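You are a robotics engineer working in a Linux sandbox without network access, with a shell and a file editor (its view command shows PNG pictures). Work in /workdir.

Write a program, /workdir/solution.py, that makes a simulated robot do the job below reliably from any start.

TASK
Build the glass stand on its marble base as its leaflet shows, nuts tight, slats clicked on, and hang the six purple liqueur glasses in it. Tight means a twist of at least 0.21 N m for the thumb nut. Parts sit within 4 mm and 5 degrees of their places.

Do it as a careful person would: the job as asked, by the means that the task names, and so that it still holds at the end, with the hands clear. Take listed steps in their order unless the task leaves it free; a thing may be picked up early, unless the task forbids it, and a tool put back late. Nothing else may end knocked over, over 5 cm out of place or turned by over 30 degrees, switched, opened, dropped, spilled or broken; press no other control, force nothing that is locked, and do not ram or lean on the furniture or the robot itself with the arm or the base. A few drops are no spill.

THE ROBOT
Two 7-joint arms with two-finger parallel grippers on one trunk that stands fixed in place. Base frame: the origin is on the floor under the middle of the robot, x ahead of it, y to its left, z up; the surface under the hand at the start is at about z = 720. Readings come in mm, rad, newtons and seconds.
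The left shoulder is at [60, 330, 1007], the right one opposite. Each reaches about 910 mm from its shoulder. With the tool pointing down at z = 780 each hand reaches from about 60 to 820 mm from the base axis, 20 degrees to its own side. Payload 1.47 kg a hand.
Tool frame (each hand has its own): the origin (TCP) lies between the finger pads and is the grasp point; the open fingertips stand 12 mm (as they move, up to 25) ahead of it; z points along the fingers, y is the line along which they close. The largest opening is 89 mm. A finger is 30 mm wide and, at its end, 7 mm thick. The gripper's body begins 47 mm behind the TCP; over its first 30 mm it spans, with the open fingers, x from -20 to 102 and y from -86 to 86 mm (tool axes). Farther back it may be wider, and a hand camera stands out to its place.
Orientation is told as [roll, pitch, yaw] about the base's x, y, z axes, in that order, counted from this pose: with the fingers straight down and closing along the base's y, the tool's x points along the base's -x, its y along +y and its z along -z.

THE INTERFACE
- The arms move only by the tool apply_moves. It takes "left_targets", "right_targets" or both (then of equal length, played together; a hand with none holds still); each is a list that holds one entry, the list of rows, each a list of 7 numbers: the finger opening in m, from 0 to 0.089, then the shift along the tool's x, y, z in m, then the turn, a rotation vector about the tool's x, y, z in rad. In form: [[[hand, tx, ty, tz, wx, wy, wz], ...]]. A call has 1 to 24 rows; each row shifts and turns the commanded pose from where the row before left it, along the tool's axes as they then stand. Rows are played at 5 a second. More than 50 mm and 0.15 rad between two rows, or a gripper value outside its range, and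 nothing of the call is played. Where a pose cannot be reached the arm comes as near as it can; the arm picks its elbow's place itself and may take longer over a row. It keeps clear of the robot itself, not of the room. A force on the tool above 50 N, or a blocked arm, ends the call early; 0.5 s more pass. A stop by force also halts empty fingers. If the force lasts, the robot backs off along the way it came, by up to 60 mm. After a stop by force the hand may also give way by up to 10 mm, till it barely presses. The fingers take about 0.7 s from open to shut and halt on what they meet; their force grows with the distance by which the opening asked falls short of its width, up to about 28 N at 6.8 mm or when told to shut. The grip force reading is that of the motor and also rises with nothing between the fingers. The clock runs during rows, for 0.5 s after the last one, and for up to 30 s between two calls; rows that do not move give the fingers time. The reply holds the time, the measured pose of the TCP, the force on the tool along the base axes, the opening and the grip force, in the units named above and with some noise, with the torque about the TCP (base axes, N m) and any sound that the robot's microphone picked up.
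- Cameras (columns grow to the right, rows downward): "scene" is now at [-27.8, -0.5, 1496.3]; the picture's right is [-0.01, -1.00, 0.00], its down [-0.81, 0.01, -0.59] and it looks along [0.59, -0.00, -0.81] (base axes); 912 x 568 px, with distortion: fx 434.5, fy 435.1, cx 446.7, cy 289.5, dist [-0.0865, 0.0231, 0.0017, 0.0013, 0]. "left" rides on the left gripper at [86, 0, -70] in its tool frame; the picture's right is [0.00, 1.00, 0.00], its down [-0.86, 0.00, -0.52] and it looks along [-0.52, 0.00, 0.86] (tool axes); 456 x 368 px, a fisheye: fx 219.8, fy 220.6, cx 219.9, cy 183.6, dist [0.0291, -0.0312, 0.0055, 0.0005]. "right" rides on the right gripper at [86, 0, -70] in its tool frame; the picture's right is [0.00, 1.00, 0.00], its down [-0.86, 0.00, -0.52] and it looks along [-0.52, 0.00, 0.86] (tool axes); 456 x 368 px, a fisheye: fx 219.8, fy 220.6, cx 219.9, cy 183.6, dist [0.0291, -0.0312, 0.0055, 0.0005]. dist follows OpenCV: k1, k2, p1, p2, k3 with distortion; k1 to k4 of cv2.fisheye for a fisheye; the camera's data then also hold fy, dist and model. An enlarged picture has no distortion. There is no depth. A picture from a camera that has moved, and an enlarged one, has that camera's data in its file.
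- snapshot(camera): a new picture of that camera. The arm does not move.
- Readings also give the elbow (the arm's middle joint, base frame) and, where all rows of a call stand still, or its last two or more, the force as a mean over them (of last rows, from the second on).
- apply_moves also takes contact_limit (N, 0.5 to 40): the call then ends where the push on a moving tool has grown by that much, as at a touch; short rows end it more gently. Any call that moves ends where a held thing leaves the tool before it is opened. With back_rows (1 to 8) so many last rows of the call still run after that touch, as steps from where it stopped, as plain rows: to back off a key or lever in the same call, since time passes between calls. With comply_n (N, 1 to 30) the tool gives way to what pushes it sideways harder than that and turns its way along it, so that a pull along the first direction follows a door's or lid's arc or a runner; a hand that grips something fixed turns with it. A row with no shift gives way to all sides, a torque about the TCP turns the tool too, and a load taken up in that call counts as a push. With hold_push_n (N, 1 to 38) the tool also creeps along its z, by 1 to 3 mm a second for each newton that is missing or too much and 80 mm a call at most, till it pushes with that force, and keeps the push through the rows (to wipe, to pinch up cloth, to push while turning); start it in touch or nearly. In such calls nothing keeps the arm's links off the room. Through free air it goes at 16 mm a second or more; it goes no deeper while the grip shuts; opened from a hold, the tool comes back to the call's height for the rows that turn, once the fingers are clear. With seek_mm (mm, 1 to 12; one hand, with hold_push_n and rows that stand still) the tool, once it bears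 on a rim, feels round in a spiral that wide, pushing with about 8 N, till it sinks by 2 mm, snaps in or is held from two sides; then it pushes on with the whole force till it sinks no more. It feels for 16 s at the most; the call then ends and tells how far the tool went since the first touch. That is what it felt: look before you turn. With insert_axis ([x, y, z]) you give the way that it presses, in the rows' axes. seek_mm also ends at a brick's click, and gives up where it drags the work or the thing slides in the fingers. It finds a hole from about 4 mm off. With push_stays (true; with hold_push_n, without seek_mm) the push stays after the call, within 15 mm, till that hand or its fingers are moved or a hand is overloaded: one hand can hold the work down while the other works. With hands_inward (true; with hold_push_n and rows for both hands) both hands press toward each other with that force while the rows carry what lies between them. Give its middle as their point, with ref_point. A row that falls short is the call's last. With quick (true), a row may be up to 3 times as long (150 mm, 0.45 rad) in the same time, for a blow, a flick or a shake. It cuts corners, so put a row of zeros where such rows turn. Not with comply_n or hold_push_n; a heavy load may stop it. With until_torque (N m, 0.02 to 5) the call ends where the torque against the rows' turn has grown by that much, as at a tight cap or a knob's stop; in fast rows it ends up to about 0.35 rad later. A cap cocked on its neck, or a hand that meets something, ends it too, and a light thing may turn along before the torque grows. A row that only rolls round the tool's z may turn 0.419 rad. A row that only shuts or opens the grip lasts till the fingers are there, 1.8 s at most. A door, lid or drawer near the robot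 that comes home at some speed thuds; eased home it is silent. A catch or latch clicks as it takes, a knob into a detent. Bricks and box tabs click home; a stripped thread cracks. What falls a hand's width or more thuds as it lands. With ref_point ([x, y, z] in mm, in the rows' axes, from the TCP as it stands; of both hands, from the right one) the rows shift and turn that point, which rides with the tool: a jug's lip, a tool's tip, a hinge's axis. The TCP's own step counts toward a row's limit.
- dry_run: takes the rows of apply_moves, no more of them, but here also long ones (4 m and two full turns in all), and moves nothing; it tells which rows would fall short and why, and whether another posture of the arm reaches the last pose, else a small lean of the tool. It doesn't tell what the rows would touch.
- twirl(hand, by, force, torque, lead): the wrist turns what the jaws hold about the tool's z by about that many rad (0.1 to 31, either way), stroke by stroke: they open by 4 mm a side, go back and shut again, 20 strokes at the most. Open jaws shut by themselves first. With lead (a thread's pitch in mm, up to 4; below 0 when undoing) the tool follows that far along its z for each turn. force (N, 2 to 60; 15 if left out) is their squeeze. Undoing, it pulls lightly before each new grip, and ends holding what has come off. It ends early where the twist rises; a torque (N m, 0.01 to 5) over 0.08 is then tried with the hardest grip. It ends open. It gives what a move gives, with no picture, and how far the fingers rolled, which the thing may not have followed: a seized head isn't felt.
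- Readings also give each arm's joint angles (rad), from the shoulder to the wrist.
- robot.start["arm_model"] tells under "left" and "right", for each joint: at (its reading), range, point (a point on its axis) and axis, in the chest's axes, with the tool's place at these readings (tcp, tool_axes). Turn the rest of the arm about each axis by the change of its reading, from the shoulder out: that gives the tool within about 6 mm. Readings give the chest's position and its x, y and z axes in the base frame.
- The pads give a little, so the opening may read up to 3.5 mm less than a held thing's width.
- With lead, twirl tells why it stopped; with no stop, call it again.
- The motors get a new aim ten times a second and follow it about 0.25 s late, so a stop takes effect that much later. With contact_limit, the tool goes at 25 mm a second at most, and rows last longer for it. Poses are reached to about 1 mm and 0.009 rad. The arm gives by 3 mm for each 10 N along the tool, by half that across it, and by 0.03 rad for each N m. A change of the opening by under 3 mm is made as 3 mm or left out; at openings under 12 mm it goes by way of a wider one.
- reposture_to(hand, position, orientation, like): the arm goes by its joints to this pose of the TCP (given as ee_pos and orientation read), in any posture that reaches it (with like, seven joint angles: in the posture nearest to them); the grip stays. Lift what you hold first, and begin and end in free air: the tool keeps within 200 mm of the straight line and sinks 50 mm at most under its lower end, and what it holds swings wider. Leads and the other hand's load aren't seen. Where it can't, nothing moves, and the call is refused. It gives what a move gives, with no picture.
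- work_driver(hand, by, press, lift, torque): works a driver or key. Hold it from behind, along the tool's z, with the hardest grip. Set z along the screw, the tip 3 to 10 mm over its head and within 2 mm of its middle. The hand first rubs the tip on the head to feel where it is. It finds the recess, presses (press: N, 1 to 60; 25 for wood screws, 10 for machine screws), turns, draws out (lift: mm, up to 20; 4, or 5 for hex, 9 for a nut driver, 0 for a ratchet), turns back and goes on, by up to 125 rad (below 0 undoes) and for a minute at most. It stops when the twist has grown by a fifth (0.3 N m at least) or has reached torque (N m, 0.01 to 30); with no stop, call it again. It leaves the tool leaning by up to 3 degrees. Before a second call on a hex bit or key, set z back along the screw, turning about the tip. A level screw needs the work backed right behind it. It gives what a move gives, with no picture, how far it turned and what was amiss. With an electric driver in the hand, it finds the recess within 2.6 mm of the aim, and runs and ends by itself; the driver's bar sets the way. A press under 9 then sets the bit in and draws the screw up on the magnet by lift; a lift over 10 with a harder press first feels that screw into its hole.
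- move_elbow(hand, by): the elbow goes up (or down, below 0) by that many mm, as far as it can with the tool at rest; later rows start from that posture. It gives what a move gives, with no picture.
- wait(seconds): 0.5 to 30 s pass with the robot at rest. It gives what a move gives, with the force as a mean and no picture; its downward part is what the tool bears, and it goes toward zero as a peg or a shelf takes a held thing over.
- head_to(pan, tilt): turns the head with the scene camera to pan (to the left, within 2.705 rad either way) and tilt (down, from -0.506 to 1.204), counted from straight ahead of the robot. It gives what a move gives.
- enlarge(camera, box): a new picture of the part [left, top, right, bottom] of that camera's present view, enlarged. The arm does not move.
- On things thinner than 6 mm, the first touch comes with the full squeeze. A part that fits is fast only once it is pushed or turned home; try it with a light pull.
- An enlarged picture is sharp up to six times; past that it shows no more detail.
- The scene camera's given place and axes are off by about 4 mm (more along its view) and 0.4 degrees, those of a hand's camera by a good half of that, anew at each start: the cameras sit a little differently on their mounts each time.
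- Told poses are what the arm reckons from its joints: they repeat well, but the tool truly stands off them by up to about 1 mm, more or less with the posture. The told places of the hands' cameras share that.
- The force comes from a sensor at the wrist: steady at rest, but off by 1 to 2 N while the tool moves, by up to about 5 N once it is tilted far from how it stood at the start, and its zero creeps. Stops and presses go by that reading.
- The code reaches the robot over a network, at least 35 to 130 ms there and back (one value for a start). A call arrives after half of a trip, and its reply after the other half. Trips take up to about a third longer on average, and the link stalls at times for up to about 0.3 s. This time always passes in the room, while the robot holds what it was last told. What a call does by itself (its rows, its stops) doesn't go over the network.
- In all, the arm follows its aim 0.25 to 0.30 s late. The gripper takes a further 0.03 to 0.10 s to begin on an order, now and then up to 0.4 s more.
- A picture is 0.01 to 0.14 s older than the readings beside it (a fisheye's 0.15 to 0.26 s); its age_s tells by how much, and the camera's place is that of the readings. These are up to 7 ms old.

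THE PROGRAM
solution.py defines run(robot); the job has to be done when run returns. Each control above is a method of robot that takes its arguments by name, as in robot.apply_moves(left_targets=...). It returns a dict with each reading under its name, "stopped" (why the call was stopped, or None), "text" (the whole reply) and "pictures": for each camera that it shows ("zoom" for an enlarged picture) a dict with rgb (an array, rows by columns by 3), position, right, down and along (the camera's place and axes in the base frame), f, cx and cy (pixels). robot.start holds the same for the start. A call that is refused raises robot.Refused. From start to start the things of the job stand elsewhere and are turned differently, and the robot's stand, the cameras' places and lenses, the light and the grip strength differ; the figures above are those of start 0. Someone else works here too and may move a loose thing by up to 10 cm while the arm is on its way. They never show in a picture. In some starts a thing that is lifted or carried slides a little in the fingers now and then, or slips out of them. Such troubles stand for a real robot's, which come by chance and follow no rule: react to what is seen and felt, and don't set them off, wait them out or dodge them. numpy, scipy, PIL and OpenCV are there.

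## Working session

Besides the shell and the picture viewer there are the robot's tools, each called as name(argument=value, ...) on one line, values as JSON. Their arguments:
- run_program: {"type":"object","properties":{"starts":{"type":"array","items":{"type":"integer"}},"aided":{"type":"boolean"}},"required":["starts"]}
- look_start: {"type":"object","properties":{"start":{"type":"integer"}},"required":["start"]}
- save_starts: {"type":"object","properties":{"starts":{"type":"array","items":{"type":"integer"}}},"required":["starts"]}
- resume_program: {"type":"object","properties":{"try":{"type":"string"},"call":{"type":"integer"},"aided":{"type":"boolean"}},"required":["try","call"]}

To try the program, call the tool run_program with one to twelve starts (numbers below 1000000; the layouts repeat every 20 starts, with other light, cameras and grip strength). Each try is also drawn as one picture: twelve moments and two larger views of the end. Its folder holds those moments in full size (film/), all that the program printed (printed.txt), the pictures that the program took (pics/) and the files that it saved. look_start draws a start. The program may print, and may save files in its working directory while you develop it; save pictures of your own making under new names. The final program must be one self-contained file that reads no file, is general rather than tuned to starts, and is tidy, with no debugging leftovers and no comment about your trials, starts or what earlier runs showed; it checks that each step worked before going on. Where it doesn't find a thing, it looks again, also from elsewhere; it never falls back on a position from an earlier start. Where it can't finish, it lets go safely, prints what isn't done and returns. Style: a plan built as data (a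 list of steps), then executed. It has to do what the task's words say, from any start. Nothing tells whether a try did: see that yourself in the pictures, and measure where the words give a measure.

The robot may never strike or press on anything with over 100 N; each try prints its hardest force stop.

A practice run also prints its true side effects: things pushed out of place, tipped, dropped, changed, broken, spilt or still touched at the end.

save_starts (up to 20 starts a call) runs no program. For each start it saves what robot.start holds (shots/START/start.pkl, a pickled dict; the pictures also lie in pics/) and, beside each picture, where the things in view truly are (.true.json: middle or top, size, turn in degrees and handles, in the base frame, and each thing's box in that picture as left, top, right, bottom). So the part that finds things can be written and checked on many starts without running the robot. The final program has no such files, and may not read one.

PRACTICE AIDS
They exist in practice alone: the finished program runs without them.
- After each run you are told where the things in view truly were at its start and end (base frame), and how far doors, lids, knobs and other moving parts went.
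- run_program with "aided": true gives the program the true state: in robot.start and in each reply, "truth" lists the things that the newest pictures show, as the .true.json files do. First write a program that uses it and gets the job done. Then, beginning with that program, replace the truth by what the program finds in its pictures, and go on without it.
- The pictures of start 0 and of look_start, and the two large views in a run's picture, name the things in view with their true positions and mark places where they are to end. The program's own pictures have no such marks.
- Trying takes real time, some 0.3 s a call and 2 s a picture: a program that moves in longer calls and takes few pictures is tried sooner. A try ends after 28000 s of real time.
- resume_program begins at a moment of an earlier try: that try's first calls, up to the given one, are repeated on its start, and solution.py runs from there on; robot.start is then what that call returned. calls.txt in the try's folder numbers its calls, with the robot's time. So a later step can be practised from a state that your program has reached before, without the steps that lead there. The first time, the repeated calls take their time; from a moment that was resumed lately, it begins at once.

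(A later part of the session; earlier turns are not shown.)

View /tmp/m.png

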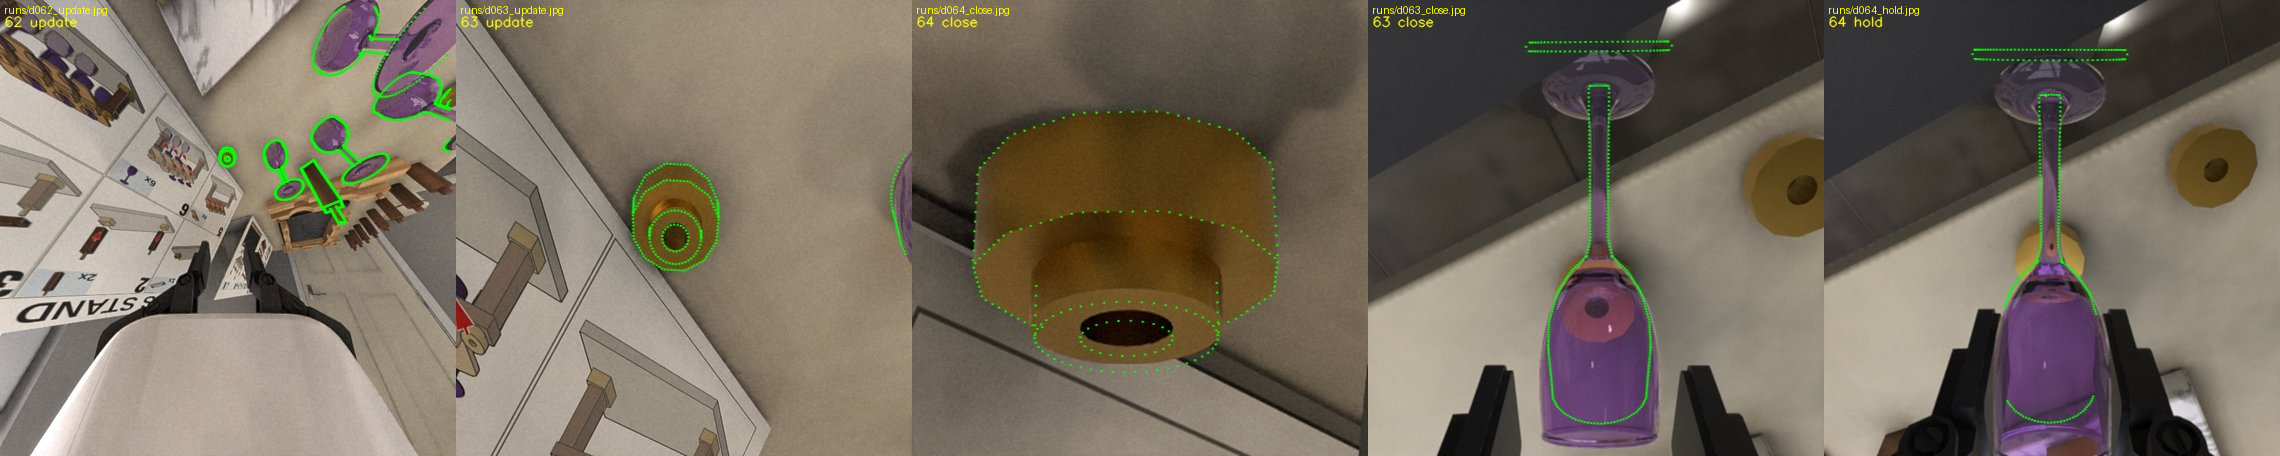

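```bash
cd /workdir; wc -l src/*.py; cat dev/build.sh; cat src/a_geometry.py
```

```text
  432 src/a_geometry.py
  308 src/b_vision.py
  149 src/c_arm.py
  172 src/d_bench.py
  611 src/e_job.py
 1672 total
#!/bin/bash
# build.sh [dev files...]  -> /workdir/solution.py ; always also dev/core.py
cd /workdir; cat src/*.py > dev/core.py
if [ -n "$1" ]; then cat dev/core.py dev/hooks.py "$@" > solution.py; else cp dev/core.py solution.py; fi
python -m py_compile solution.py
"""Builds the glass stand on its marble base and hangs the six liqueur glasses in it.

Lengths are in mm and angles in rad. A pose is a 4 x 4 matrix in the robot's base frame. A part's own frame
has its origin in the middle of its underside; the stand's frame lies on the table, with x along the beam.
"""
from contextlib import suppress
from copy import copy
from dataclasses import dataclass
from functools import cached_property
from itertools import islice, product

import cv2
import numpy as np
from scipy import ndimage
from scipy.spatial.transform import Rotation

# The kit, and where the leaflet puts its parts in the stand's frame.
TABLE = 720.0
SLAB_SIZE, SLAB_TOP, SOCKET_TOP = (280.0, 140.0), 20.0, 40.0
POST_X, POST_LENGTH, STUD_LENGTH = 118.0, 112.0, 31.0
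BEAM_HEIGHT, TENON_HEIGHT, TENON_X = 18.0, 14.0, (78.0, 26.0, -26.0, -78.0)
NUT_HEIGHT, THREAD_PITCH = 16.0, 1.25
SLAT_LENGTH, SLAT_PLATE, SLAT_HEIGHT = 136.0, 7.0, 21.0
GLASS_HEIGHT, GLASS_X, GLASS_Y, GLASS_Z = 109.6, (52.0, 0.0, -52.0), 48.0, 50.8
POST_TOP = SLAB_TOP + POST_LENGTH
BEAM_TOP = POST_TOP + BEAM_HEIGHT


class Trouble(Exception):
    """A step did not work out."""


# ---------------------------------------------------------------------------------------------- poses

def frame(x=0.0, y=0.0, z=0.0, yaw=0.0):
    c, s = np.cos(yaw), np.sin(yaw)
    return np.array([[c, -s, 0, x], [s, c, 0, y], [0, 0, 1, z], [0, 0, 0, 1.0]])


def pitched(angle):
    return pose_of(turn([0, angle, 0]), 0)


def pose_of(axes, position):
    pose = np.eye(4)
    pose[:3, :3], pose[:3, 3] = axes, position
    return pose


def turn(vector):
    return Rotation.from_rotvec(vector).as_matrix()


def turn_between(a, b):
    """The rotation vector, in base axes, that takes pose a's axes to pose b's."""
    return Rotation.from_matrix(b[:3, :3] @ a[:3, :3].T).as_rotvec()


def inverse(pose):
    return np.linalg.inv(pose)


def carry(pose, points):
    return np.asarray(points, float) @ pose[:3, :3].T + pose[:3, 3]


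def nudged(pose, step, pivot=(0, 0, 0)):
    """The pose shifted by step[:3] and turned by step[3:], in base axes, about its own point `pivot`."""
    point, spin = carry(pose, pivot), turn(step[3:6])
    return pose_of(spin @ pose[:3, :3], point + spin @ (pose[:3, 3] - point) + step[:3])


def shifted(pose, x=0.0, y=0.0, z=0.0):
    return frame(x, y, z) @ pose


def heading(pose):
    """The yaw of a part or of a tool, read from its y axis."""
    return np.arctan2(-pose[0, 1], pose[1, 1])


def lean(pose):
    return np.arccos(min(1.0, abs(pose[2, 2])))


def wrap(angle, period=2 * np.pi):
    return (angle + period / 2) % period - period / 2


def apart(a, b):
    return np.linalg.norm(a[:2, 3] - b[:2, 3])


def distance(a, b):
    return np.linalg.norm(a[:3, 3] - b[:3, 3])


def angle_between(a, b):
    return np.linalg.norm(turn_between(a, b))


def ramp(value, zero, one):
    return np.clip((value - zero) / (one - zero), 0, 1)


# --------------------------------------------------------------------------------------------- shapes

def rectangle(length, width, x=0.0, y=0.0):
    return np.array([[1, -1], [1, 1], [-1, 1], [-1, -1]]) * [length / 2, width / 2] + [x, y]


def circle(diameter, x=0.0, corners=24, phase=0.0):
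    angles = (np.arange(corners) + phase) * 2 * np.pi / corners
    return np.c_[np.cos(angles), np.sin(angles)] * diameter / 2 + [x, 0]


def chamfered(length, width, cut):
    corners = zip(rectangle(length, width - 2 * cut), rectangle(length - 2 * cut, width), (-1, 1, -1, 1))
    return np.array([point for *pair, order in corners for point in pair[::order]])


def rounded(length, width, radius):
    arcs = circle(2 * radius, corners=16)[np.arange(17) % 16]
    middles = rectangle(length - 2 * radius, width - 2 * radius)[[1, 2, 3, 0]]
    return np.vstack([middle + arcs[4 * i:4 * i + 5] for i, middle in enumerate(middles)])


class Shape:
    """A body as points along its edges, to match with pictures, and as convex solids, which hide things.

    Each point has the normals of the two faces that meet there. A soft edge shows only as an outline.
    """

    def __init__(self):
        self.points, self.tangents, self.faces = np.zeros((0, 3)), np.zeros((0, 3)), np.zeros((0, 2, 3))
        self.soft, self.solids = np.zeros(0, bool), []

    def edge(self, a, b, faces, soft=False):
        a, b = np.array(a, float), np.array(b, float)
        length = np.linalg.norm(b - a)
        count = max(1, int(length))
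        self.points = np.r_[self.points, a + np.outer((np.arange(count) + 0.5) / count, b - a)]
        self.tangents = np.r_[self.tangents, [(b - a) / length] * count]
        self.faces = np.r_[self.faces, [faces] * count]
        self.soft = np.r_[self.soft, [soft] * count]

    def prism(self, outline, low, high, top_outline=None, soft=(), hidden=(), bevel=0.0):
        """Adds an upright prism or frustum; `soft` and `hidden` name its "top", "side" or "bottom" edges."""
        under = np.c_[outline, np.full(len(outline), low)]
        over = np.c_[outline if top_outline is None else top_outline, np.full(len(outline), high)]
        normals = np.cross(np.roll(under, -1, 0) - under, over - under)
        normals /= np.linalg.norm(normals, axis=1, keepdims=True)
        for i in range(len(outline)):
            edges = {"top": (over[i - 1], over[i], [[0, 0, 1], normals[i - 1]]),
                     "side": (under[i], over[i], [normals[i], normals[i - 1]]),
                     "bottom": (under[i - 1], under[i], [[0, 0, -1], normals[i - 1]])}
            for name, (a, b, faces) in edges.items():
                inwards = np.sum(faces, axis=0) * bevel / 2 * (name != "side")
                if name not in hidden:
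                    self.edge(a - inwards, b - inwards, faces, name in soft)
        self.solids.append((np.r_[normals, [[0, 0, 1], [0, 0, -1]]], np.r_[(normals * under).sum(1), high, -low]))
        return self

    def lathe(self, profile, corners=24):
        """Adds a round body, given as (height, diameter) pairs, that shows only as an outline."""
        bands = [np.tile([0.0, 0.0, -1.0], (corners, 1))]
        for (low, under), (high, over) in zip(profile, profile[1:]):
            self.prism(circle(under, 0, corners), low, high, circle(over, 0, corners), ("side",), ("top", "bottom"))
            bands.append(self.solids[-1][0][:corners])
        for (z, diameter), below, above in zip(profile, bands, bands[1:] + [-bands[0]]):
            ring = at_heights(circle(diameter, 0, corners), z)
            for i in range(corners):
                self.edge(ring[i - 1], ring[i], [below[i - 1], above[i - 1]], True)
        return self

    def add(self, other, pose):
        axes = pose[:3, :3].T
        self.points = np.r_[self.points, carry(pose, other.points)]
        self.tangents, self.faces = np.r_[self.tangents, other.tangents @ axes], np.r_[self.faces, other.faces @ axes]
        self.soft = np.r_[self.soft, other.soft]
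        self.solids += other.solids_at(pose)
        return self

    def hole(self, outline, z, facing=1):
        for a, b in zip(outline, np.roll(outline, -1, 0)):
            self.edge([*a, z], [*b, z], [[0, 0, facing]] * 2)
        return self

    def solids_at(self, pose, margin=0.0):
        turned = [(normals @ pose[:3, :3].T, offsets) for normals, offsets in self.solids]
        return [(normals, offsets + normals @ pose[:3, 3] + margin) for normals, offsets in turned]

    @cached_property
    def cloud(self):
        """The edge points thinned to one in each 4 mm cube, for clearance checks."""
        return self.points[np.unique(np.round(self.points / 4), axis=0, return_index=True)[1]]

    @cached_property
    def middle(self):
        return (self.points.min(0) + self.points.max(0)) / 2


def base_shape():
    shape = Shape().prism(rectangle(*SLAB_SIZE), 2, SLAB_TOP, hidden=("bottom", "side"), bevel=1.2)
    for x in (POST_X, -POST_X):
        shape.prism(rectangle(31.6, 31.6, x), SLAB_TOP, SOCKET_TOP).hole(rectangle(25.1, 25.1, x), SOCKET_TOP)
    return shape


def stud_shape(low):
    tip = POST_LENGTH + STUD_LENGTH
    shape = Shape().prism(circle(7.8), low, tip - 1.5, soft=("side",), hidden=("top", "bottom"))
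    return shape.prism(circle(7.8), tip - 1.5, tip, circle(5.8), hidden=("side", "bottom"))


def post_shape():
    return stud_shape(POST_LENGTH).prism(chamfered(23.6, 23.6, 0.8), 0, POST_LENGTH, soft=("side",), bevel=1.2)


def beam_shape():
    shape = Shape().prism(rectangle(266.0, 24.0), 0, BEAM_HEIGHT)
    for x in TENON_X:
        shape.prism(rectangle(16.6, 7.4, x), BEAM_HEIGHT, BEAM_HEIGHT + TENON_HEIGHT)
    return shape.hole(circle(9.55, POST_X), BEAM_HEIGHT).hole(circle(9.55, -POST_X), BEAM_HEIGHT)


def nut_shape():
    shape = Shape().prism(circle(29.1, corners=12, phase=0.5), 6, NUT_HEIGHT, soft=("side",))
    shape.prism(circle(17.0), 0, 6, soft=("side",), hidden=("top",))
    return shape.hole(circle(8.6), NUT_HEIGHT).hole(circle(8.6), 0, -1)


def slat_shape():
    shape = Shape().prism(rounded(38.0, SLAT_LENGTH, 8.8), 0, SLAT_PLATE, soft=("side",))
    return shape.prism(rectangle(38.0, 23.7), SLAT_PLATE, SLAT_HEIGHT).hole(rectangle(18.9, 8.9), SLAT_HEIGHT)


def glass_shape():
    """A glass, upside down."""
    bowl = [(0, 34.8), (10, 35.0), (20, 35.5), (30, 33.5), (40, 27.3), (47, 19.0), (53, 8.0)]
    return Shape().lathe([(107.9, 35.6), (GLASS_HEIGHT, 35.0)], corners=48).lathe(bowl + [(59, 5.2), (100, 5.2)])


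def finger_shape():
    """The outline of the open fingertips as a hand's camera sees it, in the tool frame."""
    shape, faces = Shape(), [[1, 0, 0]] * 2
    for side in (1, -1):
        for a, b in (((12, 44.45, 10.3), (-10, 44.45, 10.3)), ((-13.5, 44.45, 6), (-13.5, 44.45, -9)),
                     ((16.5, 46.5, 9.3), (16.5, 50.5, 9.3))):
            shape.edge(np.multiply(a, (1, side, 1)), np.multiply(b, (1, side, 1)), faces)
    return shape


def at_heights(outline, *heights):
    return np.array([[x, y, z] for z in heights for x, y in outline], float)


def lattice(xs, ys):
    return [(x, y) for x in xs for y in ys]


def yawed(period, count):
    return [(wrap(period * i / count, period), 0) for i in range(count)]


@dataclass(eq=False)
class Kind:
    """A kind of part in one way of resting: its shape, how it is spotted and how it is held."""
    name: str
    count: int
    shape: Shape
    period: float              # the yaw after which it looks the same
    yaws: int                  # so many yaws are tried within that period
    probes: list               # (colour, weight, points); a negative weight means "not this colour"
    doubts: tuple = ((0, 0),)  # the turns, as (yaw, pitch), that only its edges tell apart
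    sure: float = 0.55         # a find counts from this score on
    grips: tuple = ()          # (width, pose of the point between the fingertips), to build with it or to right it
    spare_grips: tuple = ()    # further ones, only to move it
    righted: object = None     # if it has fallen over, what a quarter turn makes of it, as a part in its frame

    @cached_property
    def height(self):
        return self.shape.points[:, 2].max()

    @cached_property
    def radius(self):
        return np.linalg.norm(self.shape.cloud[:, :2], axis=1).max()

    @cached_property
    def upright(self):
        return self.righted.kind.upright if self.righted else self

    def toppled(self, name, *looks, **holds):
        """This kind, tipped over so that its top points along x."""
        points = carry(pitched(np.pi / 2), self.shape.points)
        low, high = points.min(0), points.max(0)
        rest = frame(-(low[0] + high[0]) / 2, 0, -low[2]) @ pitched(np.pi / 2)
        return Kind(name, self.count, Shape().add(self.shape, rest), *looks, **holds, righted=Part(self, rest))


@dataclass(eq=False)
class Part:
    kind: Kind
    pose: np.ndarray
    quality: float = 1.0

    @property
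    def cloud(self):
        return carry(self.pose, self.kind.shape.cloud)

    def solids(self, margin=0.0):
        return self.kind.shape.solids_at(self.pose, margin)

    def within(self, pose):
        """The part, given in a frame that has this pose."""
        return Part(self.kind, pose @ self.pose, self.quality)


def slanted(width, xs, z, slants):
    """Grips that lean toward a fallen part's top; with a slant below 0, the camera is on the low side."""
    return [(width, frame(x, 0, z) @ pitched(abs(slant)) @ frame(yaw=np.pi * (slant < 0))) for x in xs for slant in slants]


def level(width, xs, z):
    return [(width, frame(x, 0, z, yaw)) for x in xs for yaw in (0, np.pi)]


BASE = Kind("base", 1, base_shape(), np.pi, 90, [
    ("brass", 1, at_heights(np.r_[rectangle(28, 28, POST_X), rectangle(28, 28, -POST_X)], 38)),
    ("marble", 1, at_heights(lattice((-130, -65, 0, 65, 130), (-60, -30, 30, 60)), 20)),
    ("marble", -0.5, at_heights(lattice((-100, -30, 30, 100), (-82, 82)), 20))])
POST = Kind("post", 2, post_shape(), np.pi / 2, 1, [
    ("walnut", 1, at_heights(circle(17, corners=4), 10, 35, 60, 85, 108)),
    ("brass", 1, at_heights([(0, 0)], 120, 126, 132, 138)),
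    ("walnut", -0.3, at_heights(circle(44, corners=8), 112))], yawed(np.pi / 2, 6), grips=[(24, frame(z=85))])
BEAM = Kind("beam", 1, beam_shape(), np.pi, 120, [
    ("walnut", 1, at_heights(lattice(np.linspace(-128, 128, 9), (-7, 7)), 18)),
    ("walnut", -0.5, at_heights(lattice((-125, -60, 0, 60, 125), (-22, 22)), 10)),
    ("walnut", -0.3, at_heights(lattice((-142, 142), (0,)), 10)),
    ("dark", 0.3, at_heights(lattice((-POST_X, POST_X), (0,)), 18))],
    grips=[(24, frame(z=4))], spare_grips=[(24, frame(z=12.8)), (7.4, frame(TENON_X[1], 0, 23.5))])
NUT = Kind("nut", 2, nut_shape(), np.pi / 6, 1, [
    ("brass", 1, at_heights(circle(21, corners=10), 16)),
    ("brass", -0.7, at_heights(circle(42, corners=10), 12))], yawed(np.pi / 6, 3), 0.5, [(28, frame(z=6))])
SLAT = Kind("slat", 4, slat_shape(), np.pi, 36, [
    ("beech", 1, at_heights(lattice((-13, 13), (-60, -42, -24, 24, 42, 60)), 7)),
    ("beech", -0.5, at_heights(lattice((-27, 27), (-55, -30, 30, 55)), 4)),
    ("beech", -0.3, at_heights(lattice((-8, 8), (-76, 76)), 4)),
    ("dark", 0.5, at_heights(lattice((-5, 0, 5), (0,)), 21))],
    grips=[(24, frame(z=9.5))], spare_grips=[(38, frame(z=3, yaw=np.pi / 2))])
GLASS = Kind("glass", 6, glass_shape(), np.pi / 12, 1, [
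    ("purple", 1, at_heights(circle(29, corners=12), 109)),
    ("purple", 0.7, at_heights(circle(16, corners=4), 15, 35)),
    ("purple", -0.5, at_heights(circle(44, corners=12), 109))], sure=0.4, grips=[(36, frame(z=99))])
KINDS = (POST, BEAM, NUT, SLAT, GLASS)
STUD = Kind("stud", 2, stud_shape(POST_LENGTH + BEAM_HEIGHT + 1), np.pi / 12, 1, [])

LYING_POST = POST.toppled("lying post", 2 * np.pi, 72, [
    ("walnut", 1, at_heights(lattice(range(-65, 40, 20), (-6, 6)), 24)),
    ("brass", 0.6, at_heights(lattice((50, 56, 62, 68), (0,)), 15)),
    ("walnut", -0.5, at_heights(lattice((-55, -15, 25), (-25, 25)) + [(-86, 0), (58, -12), (58, 12)], 12))],
    [(0, pitch) for pitch in (0, -0.14, -0.28, -0.42, 0.14)], 0.6,
    grips=slanted(24, (12, -8), 14, (0.8, 0.5, -0.5)), spare_grips=level(24, (-10, -45, 25), 10))
LYING_GLASS = GLASS.toppled("lying glass", 2 * np.pi, 48, [
    ("purple", 1, at_heights(lattice((-48, -36, -24), (-9, 0, 9)), 22)),
    ("purple", 0.5, at_heights(lattice((0, 15, 30, 45, 54), (0,)), 20)),
    ("purple", -0.5, at_heights(lattice((15, 35), (-14, 14)) + [(-68, 0), (-35, -28), (-35, 28)], 18))],
    [(0, pitch) for pitch in (0, -0.11, -0.22)], 0.6,
    grips=slanted(35, (-37,), 14.5, (0.9, -0.6)), spare_grips=level(35, (-35,), 8))
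LYING_NUT = NUT.toppled("lying nut", 2 * np.pi, 1, [
    ("brass", 1, at_heights(lattice((-2, 2), (-5, 0, 5)), 16)),
    ("brass", -0.7, at_heights(circle(46, corners=10), 12))],
    [(yaw, pitch) for yaw, _ in yawed(2 * np.pi, 12) for pitch in (0, -0.77)],
    grips=slanted(28, (3,), 14, (0.9, -0.65)), spare_grips=level(28, (3,), 6))
UPTURNED_NUT = LYING_NUT.toppled("upturned nut", NUT.period, 1, [
    ("brass", 1, at_heights(circle(21, corners=10), 10)),
    ("brass", -0.7, at_heights(circle(42, corners=10), 6))],
    NUT.doubts, grips=slanted(28, (-4.5,), 9, (-0.52,)), spare_grips=level(28, (0,), 2.5))
FALLEN = (LYING_POST, LYING_GLASS, LYING_NUT, UPTURNED_NUT)


def joined(parts):
    shape = Shape()
    for part in parts:
        shape.add(part.kind.shape, part.pose)
    return shape


def fingertip(opening):
    """How far the fingertips stand ahead of the TCP at this opening."""
    return float(np.interp(opening, (0, 12, 24, 36, 50, 70, 89), (24, 24.9, 24.8, 24.2, 22.8, 18.5, 12)))


def hand_boxes(opening):
    """The gripper as boxes (low corner, high corner) in the tool frame; each reaches back to the wrist."""
    tip, half = fingertip(opening), opening / 2
    knuckle = np.interp(opening, (0, 24, 44, 89), (52, 63, 72, 87))
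    boxes = [((-32, -54, -250), (32, 54, -46)), ((-40, -54, -250), (40, 54, -80)),
             ((-62, -25, -250), (0, 25, -83)), ((0, -16, -250), (105, 16, -64))]
    for low, high, depth, wide in ((half, half + 7, tip, 15), (half, half + 13, tip - 10, 15),
                                   (half, half + 20, tip - 38, 19), (half, half + 34, tip - 50, 19),
                                   (half, knuckle, tip - 60, 9)):
        boxes += [((-wide, low, -250), (wide, high, depth)), ((-wide, -high, -250), (wide, -low, depth))]
    return np.array(boxes, float)


def hand_corners(opening):
    return np.array([corner for low, high in hand_boxes(opening) for corner in product(*zip(low, high))])


def box_solid(pose, low, high):
    normals = np.r_[pose[:3, :3].T, -pose[:3, :3].T]
    return normals, np.r_[high, -np.asarray(low)] + normals @ pose[:3, 3]


def gap(points, solids):
    """About how far the points keep from the convex solids; below 0 where one is inside."""
    if not len(points):
        return np.inf
    return min(((points @ normals.T - offsets).max(1).min() for normals, offsets in solids), default=np.inf)


def behind(points, eye, solids):
    """Which points have one of the convex solids between themselves and the eye."""
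    hidden, rays = np.zeros(len(points), bool), eye - points
    for normals, offsets in solids:
        rate = rays @ normals.T
        cross = (offsets - points @ normals.T) / np.where(np.abs(rate) < 1e-9, 1e-9, rate)
        hidden |= np.where(rate < 0, cross, 0).max(1) < np.where(rate < 0, 1, cross).min(1)
    return hidden
```

```bash
cd /workdir; cat src/b_vision.py
```

```text
# --------------------------------------------------------------------------------------------- vision

def chroma(rgb):
    """Redness and yellowness of each pixel, whatever its brightness."""
    logs = np.log(cv2.GaussianBlur(rgb.astype(np.float32), (0, 0), 0.9) + 4)
    return np.stack([logs[..., 0] - logs[..., 1], logs[..., 1] - logs[..., 2]], -1)


def camera_pose(picture):
    left, _, right = np.linalg.svd(np.array([picture["right"], picture["down"], picture["along"]], float).T)
    return pose_of(left @ right, picture["position"])


class Camera:
    """One camera: its lens, the colour it gives the table, and the error of its told place."""

    def __init__(self, robot, name):
        self.robot, self.name, self.lens = robot, name, robot.start["pictures"][name]
        self.correction = np.eye(4)
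        self.size = np.array(self.lens["rgb"].shape[1::-1])
        table = at_heights(lattice(range(300, 700, 6), range(-400, 400, 6)), TABLE)
        u, v = np.clip(self.pixels(camera_pose(self.lens), table), 0, self.size - 1).astype(int).T
        colours = chroma(self.lens["rgb"])[v, u][self.lens["rgb"][v, u, 1] > 70]
        self.tint = np.array([0.09, 0.15])
        for radius in (0.12, 0.08, 0.05, 0.05):
            near = colours[np.linalg.norm(colours - self.tint, axis=1) < radius]
            self.tint = np.median(near, axis=0) if len(near) else self.tint

    def pixels(self, told, points):
        """About where the points lie in the camera's whole picture; good enough for aiming."""
        local = carry(inverse(told), points)
        radius = np.hypot(local[:, 0], local[:, 1]) + 1e-9
        angle = np.minimum(np.arctan2(radius, local[:, 2]), 1.4)
        spread = angle if self.lens["model"] == "fisheye" else np.tan(angle)
        return local[:, :2] * (spread / radius)[:, None] * self.lens["f"] + [self.lens["cx"], self.lens["cy"]]

    def enlarge(self, told, points, blockers=()):
        """An enlarged view that takes in the points, as far as the camera can."""
        pixels = np.clip(self.pixels(told, points), 0, self.size)
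        middle = (pixels.min(0) + pixels.max(0)) / 2
        half = np.clip(np.ptp(pixels, axis=0) * 0.54 + 6, 32, self.size / 2 - 2)
        middle = np.clip(middle, half + 1, self.size - half - 1)
        box = [float(value) for value in np.r_[middle - half, middle + half]]
        return View(self.robot.enlarge(camera=self.name, box=box)["pictures"]["zoom"], self, blockers)


class View:
    """An enlarged picture, with the solids known to block parts of it."""

    def __init__(self, picture, camera, blockers=()):
        self.rgb, self.camera, self.blockers = picture["rgb"], camera, list(blockers)
        self.told, self.focal = camera_pose(picture), picture["f"]
        self.centre = np.array([picture["cx"], picture["cy"]])
        self.size = np.array(self.rgb.shape[1::-1])
        self.lab = cv2.cvtColor(self.rgb.astype(np.float32) / 255, cv2.COLOR_RGB2Lab)

    @property
    def pose(self):
        return self.told @ self.camera.correction

    def past(self, parts, margin=1.0):
        """The same view, with these parts among what blocks it."""
        view = copy(self)
        view.blockers = self.blockers + [solid for part in parts for solid in part.solids(margin)]
        return view

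    def project(self, points, pose=None):
        pose = self.pose if pose is None else pose
        local = (points - pose[:3, 3]) @ pose[:3, :3]
        return local[..., :2] / np.maximum(local[..., 2:], 1.0) * self.focal + self.centre

    def shows(self, points, border=4):
        pixels = self.project(points)
        inside = ((pixels > border) & (pixels < self.size - border)).all(-1)
        return inside & ~behind(points, self.pose[:3, 3], self.blockers)

    def scale(self, point):
        """Pixels to a millimetre at this point."""
        return self.focal / max(1.0, (point - self.pose[:3, 3]) @ self.pose[:3, 2])

    @cached_property
    def colours(self):
        """For each material, how much each pixel looks like it, from 0 to 1."""
        red, yellow = np.moveaxis(chroma(self.rgb) - self.camera.tint.astype(np.float32), -1, 0)
        hue, strength = np.degrees(np.arctan2(red, yellow)), np.hypot(red, yellow)
        light = cv2.GaussianBlur(self.lab[..., 0], (0, 0), 0.9)
        pale = (strength < 0.15) & (light > 30)
        shade = light / (np.median(light[pale]) if pale.mean() > 0.02 else 65.0)
        brightest = cv2.dilate(light, np.ones((25, 25), np.uint8))
        contrast = cv2.morphologyEx(light, cv2.MORPH_GRADIENT, np.ones((5, 5), np.uint8)) / (light + 20)
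        return {
            "brass": ramp(yellow, 0.12, 0.28) * ramp(hue, 27, 20) * ramp(hue, -30, -20),
            "beech": (ramp(red, 0.02, 0.06) * ramp(hue, 12, 20) * ramp(yellow, -0.12, -0.07)
                      * ramp(shade - 0.25 * ramp(hue, 48, 70), 0.55, 0.72)),
            "walnut": (ramp(red, 0.025, 0.07) * ramp(hue, 24, 34) * ramp(yellow, -0.2, -0.13)
                       * ramp(shade - 0.15 * ramp(hue, 55, 80), 0.95, 0.78)),
            "purple": ramp(yellow, -0.13, -0.23) * ramp(red, -0.02, 0.05) * ramp(hue, 115, 130),
            "marble": ramp(yellow, -0.04, -0.09) * ramp(strength, 0.3, 0.22) * ramp(shade, 0.5, 0.7),
            "table": ((strength < 0.11) & (shade > 0.35) | (light > 93)) & (contrast < 0.06),
            "dark": ramp(light / (brightest + 1), 0.7, 0.45)}

    def colour_at(self, colour, points):
        """The likeness to that material at points given as a 2D array of places; NaN outside the picture."""
        pixels = self.project(points).astype(np.float32)
        return cv2.remap(self.colours[colour].astype(np.float32), pixels[..., 0], pixels[..., 1],
                         cv2.INTER_LINEAR, borderMode=cv2.BORDER_CONSTANT, borderValue=np.nan)

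    def bare_top(self, points, seeds):
        """Which of the points show plain table that stretches, with no edge between, to some of the seeds."""
        regions = ndimage.label(ndimage.binary_opening(self.colours["table"], iterations=2))[0]
        u, v = np.moveaxis(np.round(self.project(points)).clip(-1, self.size).astype(int) + 1, -1, 0)
        regions = np.pad(regions, 1)[v, u]
        return (regions > 0) & (np.bincount(regions[seeds], minlength=regions.max() + 1) > 10)[regions]


def spot(view, kind, middle, radius, floor=TABLE, cell=2.5):
    """Poses within `radius` of `middle` at which the colours suit an upright part, best first."""
    pad = int(max(np.linalg.norm(points[:, :2], axis=1).max() for _, _, points in kind.probes) / cell) + 2
    half = int(radius / cell)
    steps = np.arange(-half - pad, half + pad + 1) * cell
    xs, ys = np.meshgrid(middle[0] + steps, middle[1] + steps, indexing="ij")
    layers = {(colour, z): np.nan_to_num(view.colour_at(colour, np.stack([xs, ys, 0 * xs + floor + z], -1)), nan=0.45)
              for colour, _, points in kind.probes for z in set(points[:, 2])}
    span = 2 * half + 1
    best, best_yaw = np.full((span, span), -1.0), np.zeros((span, span))
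    for yaw in np.arange(kind.yaws) * kind.period / kind.yaws:
        score = np.zeros((span, span), np.float32)
        for colour, weight, points in kind.probes:
            cells = np.round(carry(frame(yaw=yaw), points)[:, :2] / cell).astype(int) + pad
            for (i, j), z in zip(cells, points[:, 2]):
                score += layers[colour, z][i:i + span, j:j + span] * (weight / len(points))
        best_yaw[score > best] = yaw
        best = np.maximum(best, score)
    best = cv2.GaussianBlur(best, (0, 0), 0.7) / sum(weight for _, weight, _ in kind.probes if weight > 0)
    peaks = np.argwhere((best == ndimage.maximum_filter(best, 7)) & (best > 0.45))
    poses = (frame(xs[i + pad, j + pad], ys[i + pad, j + pad], floor, best_yaw[i, j])
             for i, j in sorted(peaks, key=lambda peak: -best[tuple(peak)])[:60])
    return list(islice((pose for pose in poses if in_sight(view, kind, pose)), 2 * kind.count + 3))


def in_sight(view, kind, pose):
    points = np.vstack([points for _, weight, points in kind.probes if weight > 0])
    return view.shows(carry(pose, points)).mean() > 0.8


def match_edges(view, shape, pose, eye, reach):
    """For the shape's visible edge points: the point, the normal in the picture, the edge found, its strength."""
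    local_eye = carry(inverse(pose), eye[:3, 3])
    facing = np.einsum("ijk,ik->ij", shape.faces, local_eye - shape.points) > 0
    chosen = np.flatnonzero(np.where(shape.soft, facing[:, 0] ^ facing[:, 1], facing.any(1)))
    chosen = chosen[view.shows(carry(pose, shape.points[chosen]), 6)]
    chosen = chosen[::1 + len(chosen) // 700]
    chosen = chosen[~behind(shape.points[chosen], local_eye, shape.solids_at(np.eye(4), -0.7))]
    points = shape.points[chosen]
    pixels = view.project(carry(pose, points), eye)
    along = view.project(carry(pose, points + shape.tangents[chosen]), eye) - pixels
    length = np.linalg.norm(along, axis=1)
    keep = length > 0.3 * view.scale(carry(pose, shape.middle))
    points, pixels, along = points[keep], pixels[keep], along[keep] / length[keep, None]
    normals = along[:, ::-1] * [1, -1]
    if not len(points):
        return points, normals, pixels, np.zeros(0)
    offsets = np.arange(-int(reach) - 3.0, int(reach) + 4.0)
    profile = 0
    for side in (-2.0, 0.0, 2.0):
        grid = (pixels[:, None] + normals[:, None] * offsets[:, None] + side * along[:, None]).astype(np.float32)
        profile = profile + cv2.remap(view.lab, grid[..., 0], grid[..., 1], cv2.INTER_LINEAR,
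                                      borderMode=cv2.BORDER_REPLICATE) / 3
    slope = np.sqrt((ndimage.gaussian_filter1d(profile, 1.0, axis=1, order=1) ** 2 * [1, 3, 3]).sum(2))
    peak = (slope >= np.roll(slope, 1, 1)) & (slope >= np.roll(slope, -1, 1)) & (np.abs(offsets) <= reach)
    merit = np.sqrt(slope) * peak * np.exp(-0.5 * (offsets / reach) ** 2)
    rows, best = np.arange(len(points)), np.clip(merit.argmax(1), 1, len(offsets) - 2)
    before, at, after = slope[rows, best - 1], slope[rows, best], slope[rows, best + 1]
    offset = offsets[best] + np.clip(0.5 * (before - after) / np.minimum(before - 2 * at + after, -1e-6), -0.5, 0.5)
    return points, normals, pixels + normals * offset[:, None], ramp(at, 0.4, 1.6) * (merit.max(1) > 0)


@dataclass
class Fit:
    pose: np.ndarray
    quality: float       # the share of the visible edge points that lie on an edge of the picture


def fit(shape, pose, views, freedom, search=3.0, axes=np.eye(3), pivot=None, camera_freedom=None):
    """Moves the shape till its edges lie on those in the views.

    `freedom` is the spread expected of its shift and of its turn about `pivot`, along `axes`; `search` is how far,
    in mm, edges are first looked for. With `camera_freedom`, the correction of the views' camera is fitted too.
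    """
    spread = np.r_[freedom, np.zeros(6) if camera_freedom is None else camera_freedom].astype(float)
    free, pivot = np.flatnonzero(spread), shape.middle if pivot is None else pivot
    scales = [view.scale(carry(pose, shape.middle)) for view in views]
    least = [max(2.0, 0.4 * scale) for scale in scales]

    def unpack(values):
        step = np.zeros(12)
        step[free] = values * spread[free]
        return nudged(pose, np.r_[axes @ step[:3], axes @ step[3:6]], pivot), nudged(np.eye(4), step[6:])

    def misses(values, matches):
        moved, change = unpack(values)
        return np.concatenate([((view.project(carry(moved, points), view.pose @ change) - found) * normals).sum(1)
                               for view, (points, normals, found, _) in zip(views, matches)])

    values = np.zeros(len(free))
    for share in (1.0, 0.7, 0.45, 0.25, 0.12, 0.0):
        moved, change = unpack(values)
        reaches = [max(low, share * search * scale) for low, scale in zip(least, scales)]
        matches = [match_edges(view, shape, moved, view.pose @ change, reach) for view, reach in zip(views, reaches)]
        strength = np.concatenate([match[3] for match in matches])
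        counts = np.array([len(match[3]) for match in matches])
        reach, say = np.repeat(reaches, counts), np.repeat(np.minimum(1, 150 / (counts + 1)), counts)
        if len(strength) < 12:
            return Fit(pose, 0.0)
        miss = misses(values, matches)
        slopes = np.array([misses(values + 0.01 * unit, matches) - miss for unit in np.eye(len(free))]).T / 0.01
        step = np.zeros(len(free))
        for _ in range(4):
            weight = say * strength / (1 + ((miss + slopes @ step) / (0.4 * reach)) ** 2) / (1.0 + reach) ** 2
            step = np.linalg.solve(slopes.T @ (slopes * weight[:, None]) + np.eye(len(free)),
                                   -slopes.T @ (weight * miss) - values)
        values = values + step
    moved, change = unpack(values)
    if camera_freedom is not None:
        views[0].camera.correction = views[0].camera.correction @ change
    quality = (strength * ramp(np.abs(miss + slopes @ step), 0.75 * reach, 0.4 * reach)).mean()
    return Fit(moved, float(quality))


def best_fit(shape, guesses, *how):
    return max((fit(shape, guess, *how) for guess in guesses), key=lambda result: result.quality, default=Fit(None, 0))


def along_and_across(pose):
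    hops = [frame(x) for x in (-22, -14, -8, -4, 4, 8, 14, 22)] + [frame(y=y) for y in (-9, -4, 4, 9)]
    return [pose @ hop for hop in hops + [frame(yaw=-0.06), frame(yaw=0.06)]]


def climb(shape, guesses, *how, beside=along_and_across):
    """The best fit, tried again from places beside it for as long as that improves it."""
    best = best_fit(shape, guesses, *how)
    while 0 < best.quality < 0.9:
        again = best_fit(shape, beside(best.pose), *how)
        if again.quality < best.quality + 0.02:
            break
        best = again
    return best


def likeness(view, kind, pose):
    """How well the colours in the view suit the part at this pose, from 0 to 1."""
    score = total = 0.0
    for colour, weight, points in kind.probes:
        points = carry(pose, points)
        points = points[view.shows(points, 1)]
        if len(points):
            score += weight * view.colour_at(colour, points[None]).mean()
            total += max(weight, 0)
    return max(0.0, score / total) if total else 0.0


def find(view, kind, middle, radius, floor=TABLE):
    """The upright parts of this kind that the view shows near `middle`."""
    found = [refine(view, kind, guess) for guess in spot(view, kind, middle, radius, floor)]
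    return distinct([part for part in found if part.quality > kind.sure])


def outline(view, kind, guess):
    """The fit of an upright part's edges near the guess."""
    search = climb if kind in (BEAM, LYING_POST, LYING_GLASS) else best_fit
    result = search(kind.shape, variants(kind, guess), [view], upright(kind, 4), 4)
    result = best_fit(kind.shape, variants(kind, result.pose, 0.25), [view], upright(kind, 2), 2)
    loosely = fit(kind.shape, result.pose, [view], np.add(upright(kind, 1), (0, 0, 1, 0.004, 0.004, 0)), 1)
    return Fit(result.pose, max(result.quality, loosely.quality))


def refine(view, kind, guess):
    """The part as the view shows it near the guess, with a score for its edges and its colours."""
    result = outline(view, kind, guess)
    return Part(kind, result.pose, result.quality * np.sqrt(likeness(view, kind, result.pose)))


def gone(view, part):
    """Whether the view shows the part's place with neither its colours nor its edges there."""
    return (in_sight(view, part.kind, part.pose) and likeness(view, part.kind, part.pose) < 0.25
            and outline(view, part.kind, part.pose).quality < 0.6)


def distinct(parts):
    """The parts, surest first, without those that would take up the same room as a surer one."""
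    kept = []
    for part in sorted(parts, key=lambda part: -part.quality):
        if all(gap(part.cloud, other.solids()) > 0.5 for other in kept):
            kept.append(part)
    return kept


def variants(kind, pose, share=1.0):
    """The pose at the turns that the part's colours do not tell apart, or at a share of these turns."""
    poses = [pose @ frame(yaw=share * yaw) @ pitched(share * pitch) for yaw, pitch in kind.doubts]
    return [shifted(pose, z=TABLE - Part(kind, pose).cloud[:, 2].min()) for pose in poses] if kind.righted else poses


def upright(kind, shift):
    """The freedom of a part that stands on something level."""
    return (shift, shift, 0, 0, 0, 0 if kind is GLASS else 0.15)
```

```bash
cd /workdir; cat src/c_arm.py
```

```text
# ----------------------------------------------------------------------------------------------- arms

DOWN = np.diag([-1.0, 1.0, -1.0, 1.0])
REACH = 640.0


def tilt_of(tool):
    """The rotation vector that leans a tool from straight down to where it points."""
    axis = np.cross([0, 0, -1], tool[:3, 2])
    return axis / (np.linalg.norm(axis) + 1e-12) * np.arccos(np.clip(-tool[2, 2], -1, 1))


def tool_at(position, yaw, tilt=(0, 0, 0)):
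    return pose_of(turn(tilt) @ (frame(yaw=yaw) @ DOWN)[:3, :3], position)


class Arm:
    """One arm with its gripper and its camera."""

    def __init__(self, robot, name):
        self.robot, self.name, self.side = robot, name, 1 if name == "left" else -1
        self.read(robot.start)
        chest = pose_of(np.transpose(robot.start["chest axes"]), robot.start["chest position"])
        self.shoulder = carry(chest, (60, 330 * self.side, 0))
        self.rest = tool_at((330, 480 * self.side, 1030), 1.3 * self.side)
        self.camera = Camera(robot, name)
        self.mount = inverse(self.pose) @ camera_pose(self.camera.lens)
        self.opening = min(89.0, self.width)

    def read(self, reply):
        axes = Rotation.from_euler("xyz", reply[self.name + "_orientation"]).as_matrix()
        self.pose = pose_of(axes, reply[self.name + "_ee_pos"]) @ DOWN
        self.force, self.torque = (np.array(reply[self.name + key]) for key in ("_ft_force", "_wrist_torque"))
        self.width, self.joints = reply[self.name + "_grip_width"], reply[self.name + "_joint angles"]
        self.stopped, self.text = reply.get("stopped"), reply.get("text", "")

    def stretch(self, tool):
        """How far the wrist is from the shoulder with the tool at this pose."""
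        x, y, z = carry(inverse(tool), self.shoulder)
        return np.hypot(np.hypot(x, y) - 76, z + 247)

    def azimuth(self, position):
        return np.arctan2(position[1] - self.shoulder[1], position[0] - self.shoulder[0])

    def wrist(self, tool):
        """The wrist's roll from its end stop, from 0 to a full turn."""
        yaw = heading(nudged(tool, np.r_[0, 0, 0, -tilt_of(tool)]))
        return self.side * (yaw - self.azimuth(tool[:3, 3])) % (2 * np.pi)

    def reaches(self, tool):
        clear_of_trunk = carry(tool, (0, 0, -247))[0] > 170
        return clear_of_trunk and self.stretch(tool) < REACH and 0.3 < self.wrist(tool) < 5.9

    def leaned(self, tool):
        """The pose, leaning outwards as much as it takes to be within reach."""
        outwards = self.azimuth(tool[:3, 3])
        step = 0.01 * np.array([0, 0, 0, np.sin(outwards), -np.cos(outwards), 0])
        for _ in range(100):
            if self.stretch(tool) < REACH:
                break
            tool = nudged(tool, step)
        return tool

    def line(self, start, goal, step=45.0):
        """Poses along the straight way to the goal, rolling the wrist the way that its stops allow."""
        wrists = np.array([self.wrist(start), self.wrist(goal)])
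        if angle_between(start, goal) < 0.3 and abs(wrists[1] - wrists[0]) > np.pi:
            wrists[1] = wrists[0] + wrap(wrists[1] - wrists[0])
        elif start is self.pose:
            wrists[0] = self.joints[6] + np.pi + wrap(wrists[0] - self.joints[6] - np.pi)
        ends = np.array([np.r_[tool[:3, 3], tilt_of(tool), wrist] for tool, wrist in zip((start, goal), wrists)])
        count = max(1, int(np.ceil(np.linalg.norm(ends[1, :3] - ends[0, :3]) / step)))
        while True:
            poses = [tool_at(row[:3], self.azimuth(row) + self.side * row[6], row[3:6])
                     for row in np.linspace(ends[0], ends[1], count + 1)]
            poses = [start] + [self.leaned(pose) for pose in poses[1:-1]] + [goal]
            if count > 90 or max(map(angle_between, poses, poses[1:])) < 0.145:
                return poses[1:]
            count += 1 + count // 8

    def rows(self, poses):
        steps = [inverse(before) @ after for before, after in zip([self.pose] + poses, poses)]
        return [[self.opening / 1000, *(step[:3, 3] / 1000).tolist(),
                 *Rotation.from_matrix(step[:3, :3]).as_rotvec().tolist()] for step in steps]

    def follow(self, poses, **options):
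        """Plays the poses; False if the robot ended the move early."""
        rows = self.rows(poses)
        for first in range(0, len(rows), 24):
            self.read(self.robot.apply_moves(**{self.name + "_targets": [rows[first:first + 24]]}, **options))
            if self.stopped:
                return False
        return True

    def go(self, goal, step=45.0, **options):
        return self.follow(self.line(self.pose, goal, step), **options)

    def stay(self, rows=3, **options):
        return self.follow([self.pose] * rows, **options)

    def settle(self, goal, tolerance=0.45):
        """Goes to a pose near by, and corrects what the arm misses it by."""
        for _ in range(4):
            if distance(self.pose, goal) < tolerance and angle_between(self.pose, goal) < tolerance / 100:
                break
            self.follow(self.line(self.pose, goal, 15) + [goal])
        if distance(self.pose, goal) > 2.5 or angle_between(self.pose, goal) > 0.05:
            raise Trouble("the arm falls short of its aim")

    def roll(self, angle, step, lead=0.0, **options):
        """Rolls the tool about its own axis, clockwise as seen from above, advancing by `lead` in each turn."""
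        angles = np.linspace(0, angle, int(abs(angle) / step) + 2)[1:]
        return self.follow([self.pose @ frame(z=lead * part / (2 * np.pi), yaw=part) for part in angles], **options)

    def grip(self, opening):
        self.opening = float(np.clip(opening, 0, 89))
        self.stay(1)

    def unwind(self):
        """Takes the posture with the elbow straight over the arm, the tool staying where it is."""
        like = [-self.side * self.azimuth(self.pose[:3, 3]), 0, 0, self.joints[3], 0, *self.joints[5:]]
        angles = Rotation.from_matrix((self.pose @ DOWN)[:3, :3]).as_euler("xyz")
        self.read(self.robot.reposture_to(hand=self.name, position=self.pose[:3, 3].tolist(),
                                          orientation=angles.tolist(), like=[float(joint) for joint in like]))

    def calibrate(self):
        """Corrects the camera's told place by where it sees the open fingers, against changing backgrounds."""
        fingers, views = finger_shape(), []
        self.grip(89)
        for _ in range(4):
            views.append(self.look(carry(self.pose, fingers.points * (1.5, 1.2, 1.5))))
            views[-1].told, views[-1].blockers = inverse(self.pose) @ views[-1].told, []
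            self.camera.correction = np.eye(4)
            for search in (5, 1.5):
                result = fit(fingers, np.eye(4), views[-2:], [0] * 6, search, camera_freedom=(3, 3, 5, 0, 0, 0.003))
            if len(views) > 1 and result.quality > 0.75:
                return
            self.roll(self.side * np.sign(self.wrist(self.pose) - np.pi) * 0.6, 0.2)
        self.camera.correction = np.eye(4)
        raise Trouble(f"the {self.name} camera does not make out its fingers")

    def look(self, points):
        """An enlarged view of the points from where the hand is, once it has come to rest."""
        self.stay(1)
        boxes = [(low - 1.5, high + 1.5) for low, high in hand_boxes(self.width)[4:]] + [((-32, -54, -250), (32, 54, -49))]
        hand = [box_solid(self.pose, low, high) for low, high in boxes]
        return self.camera.enlarge(self.pose @ self.mount, points, hand)
```

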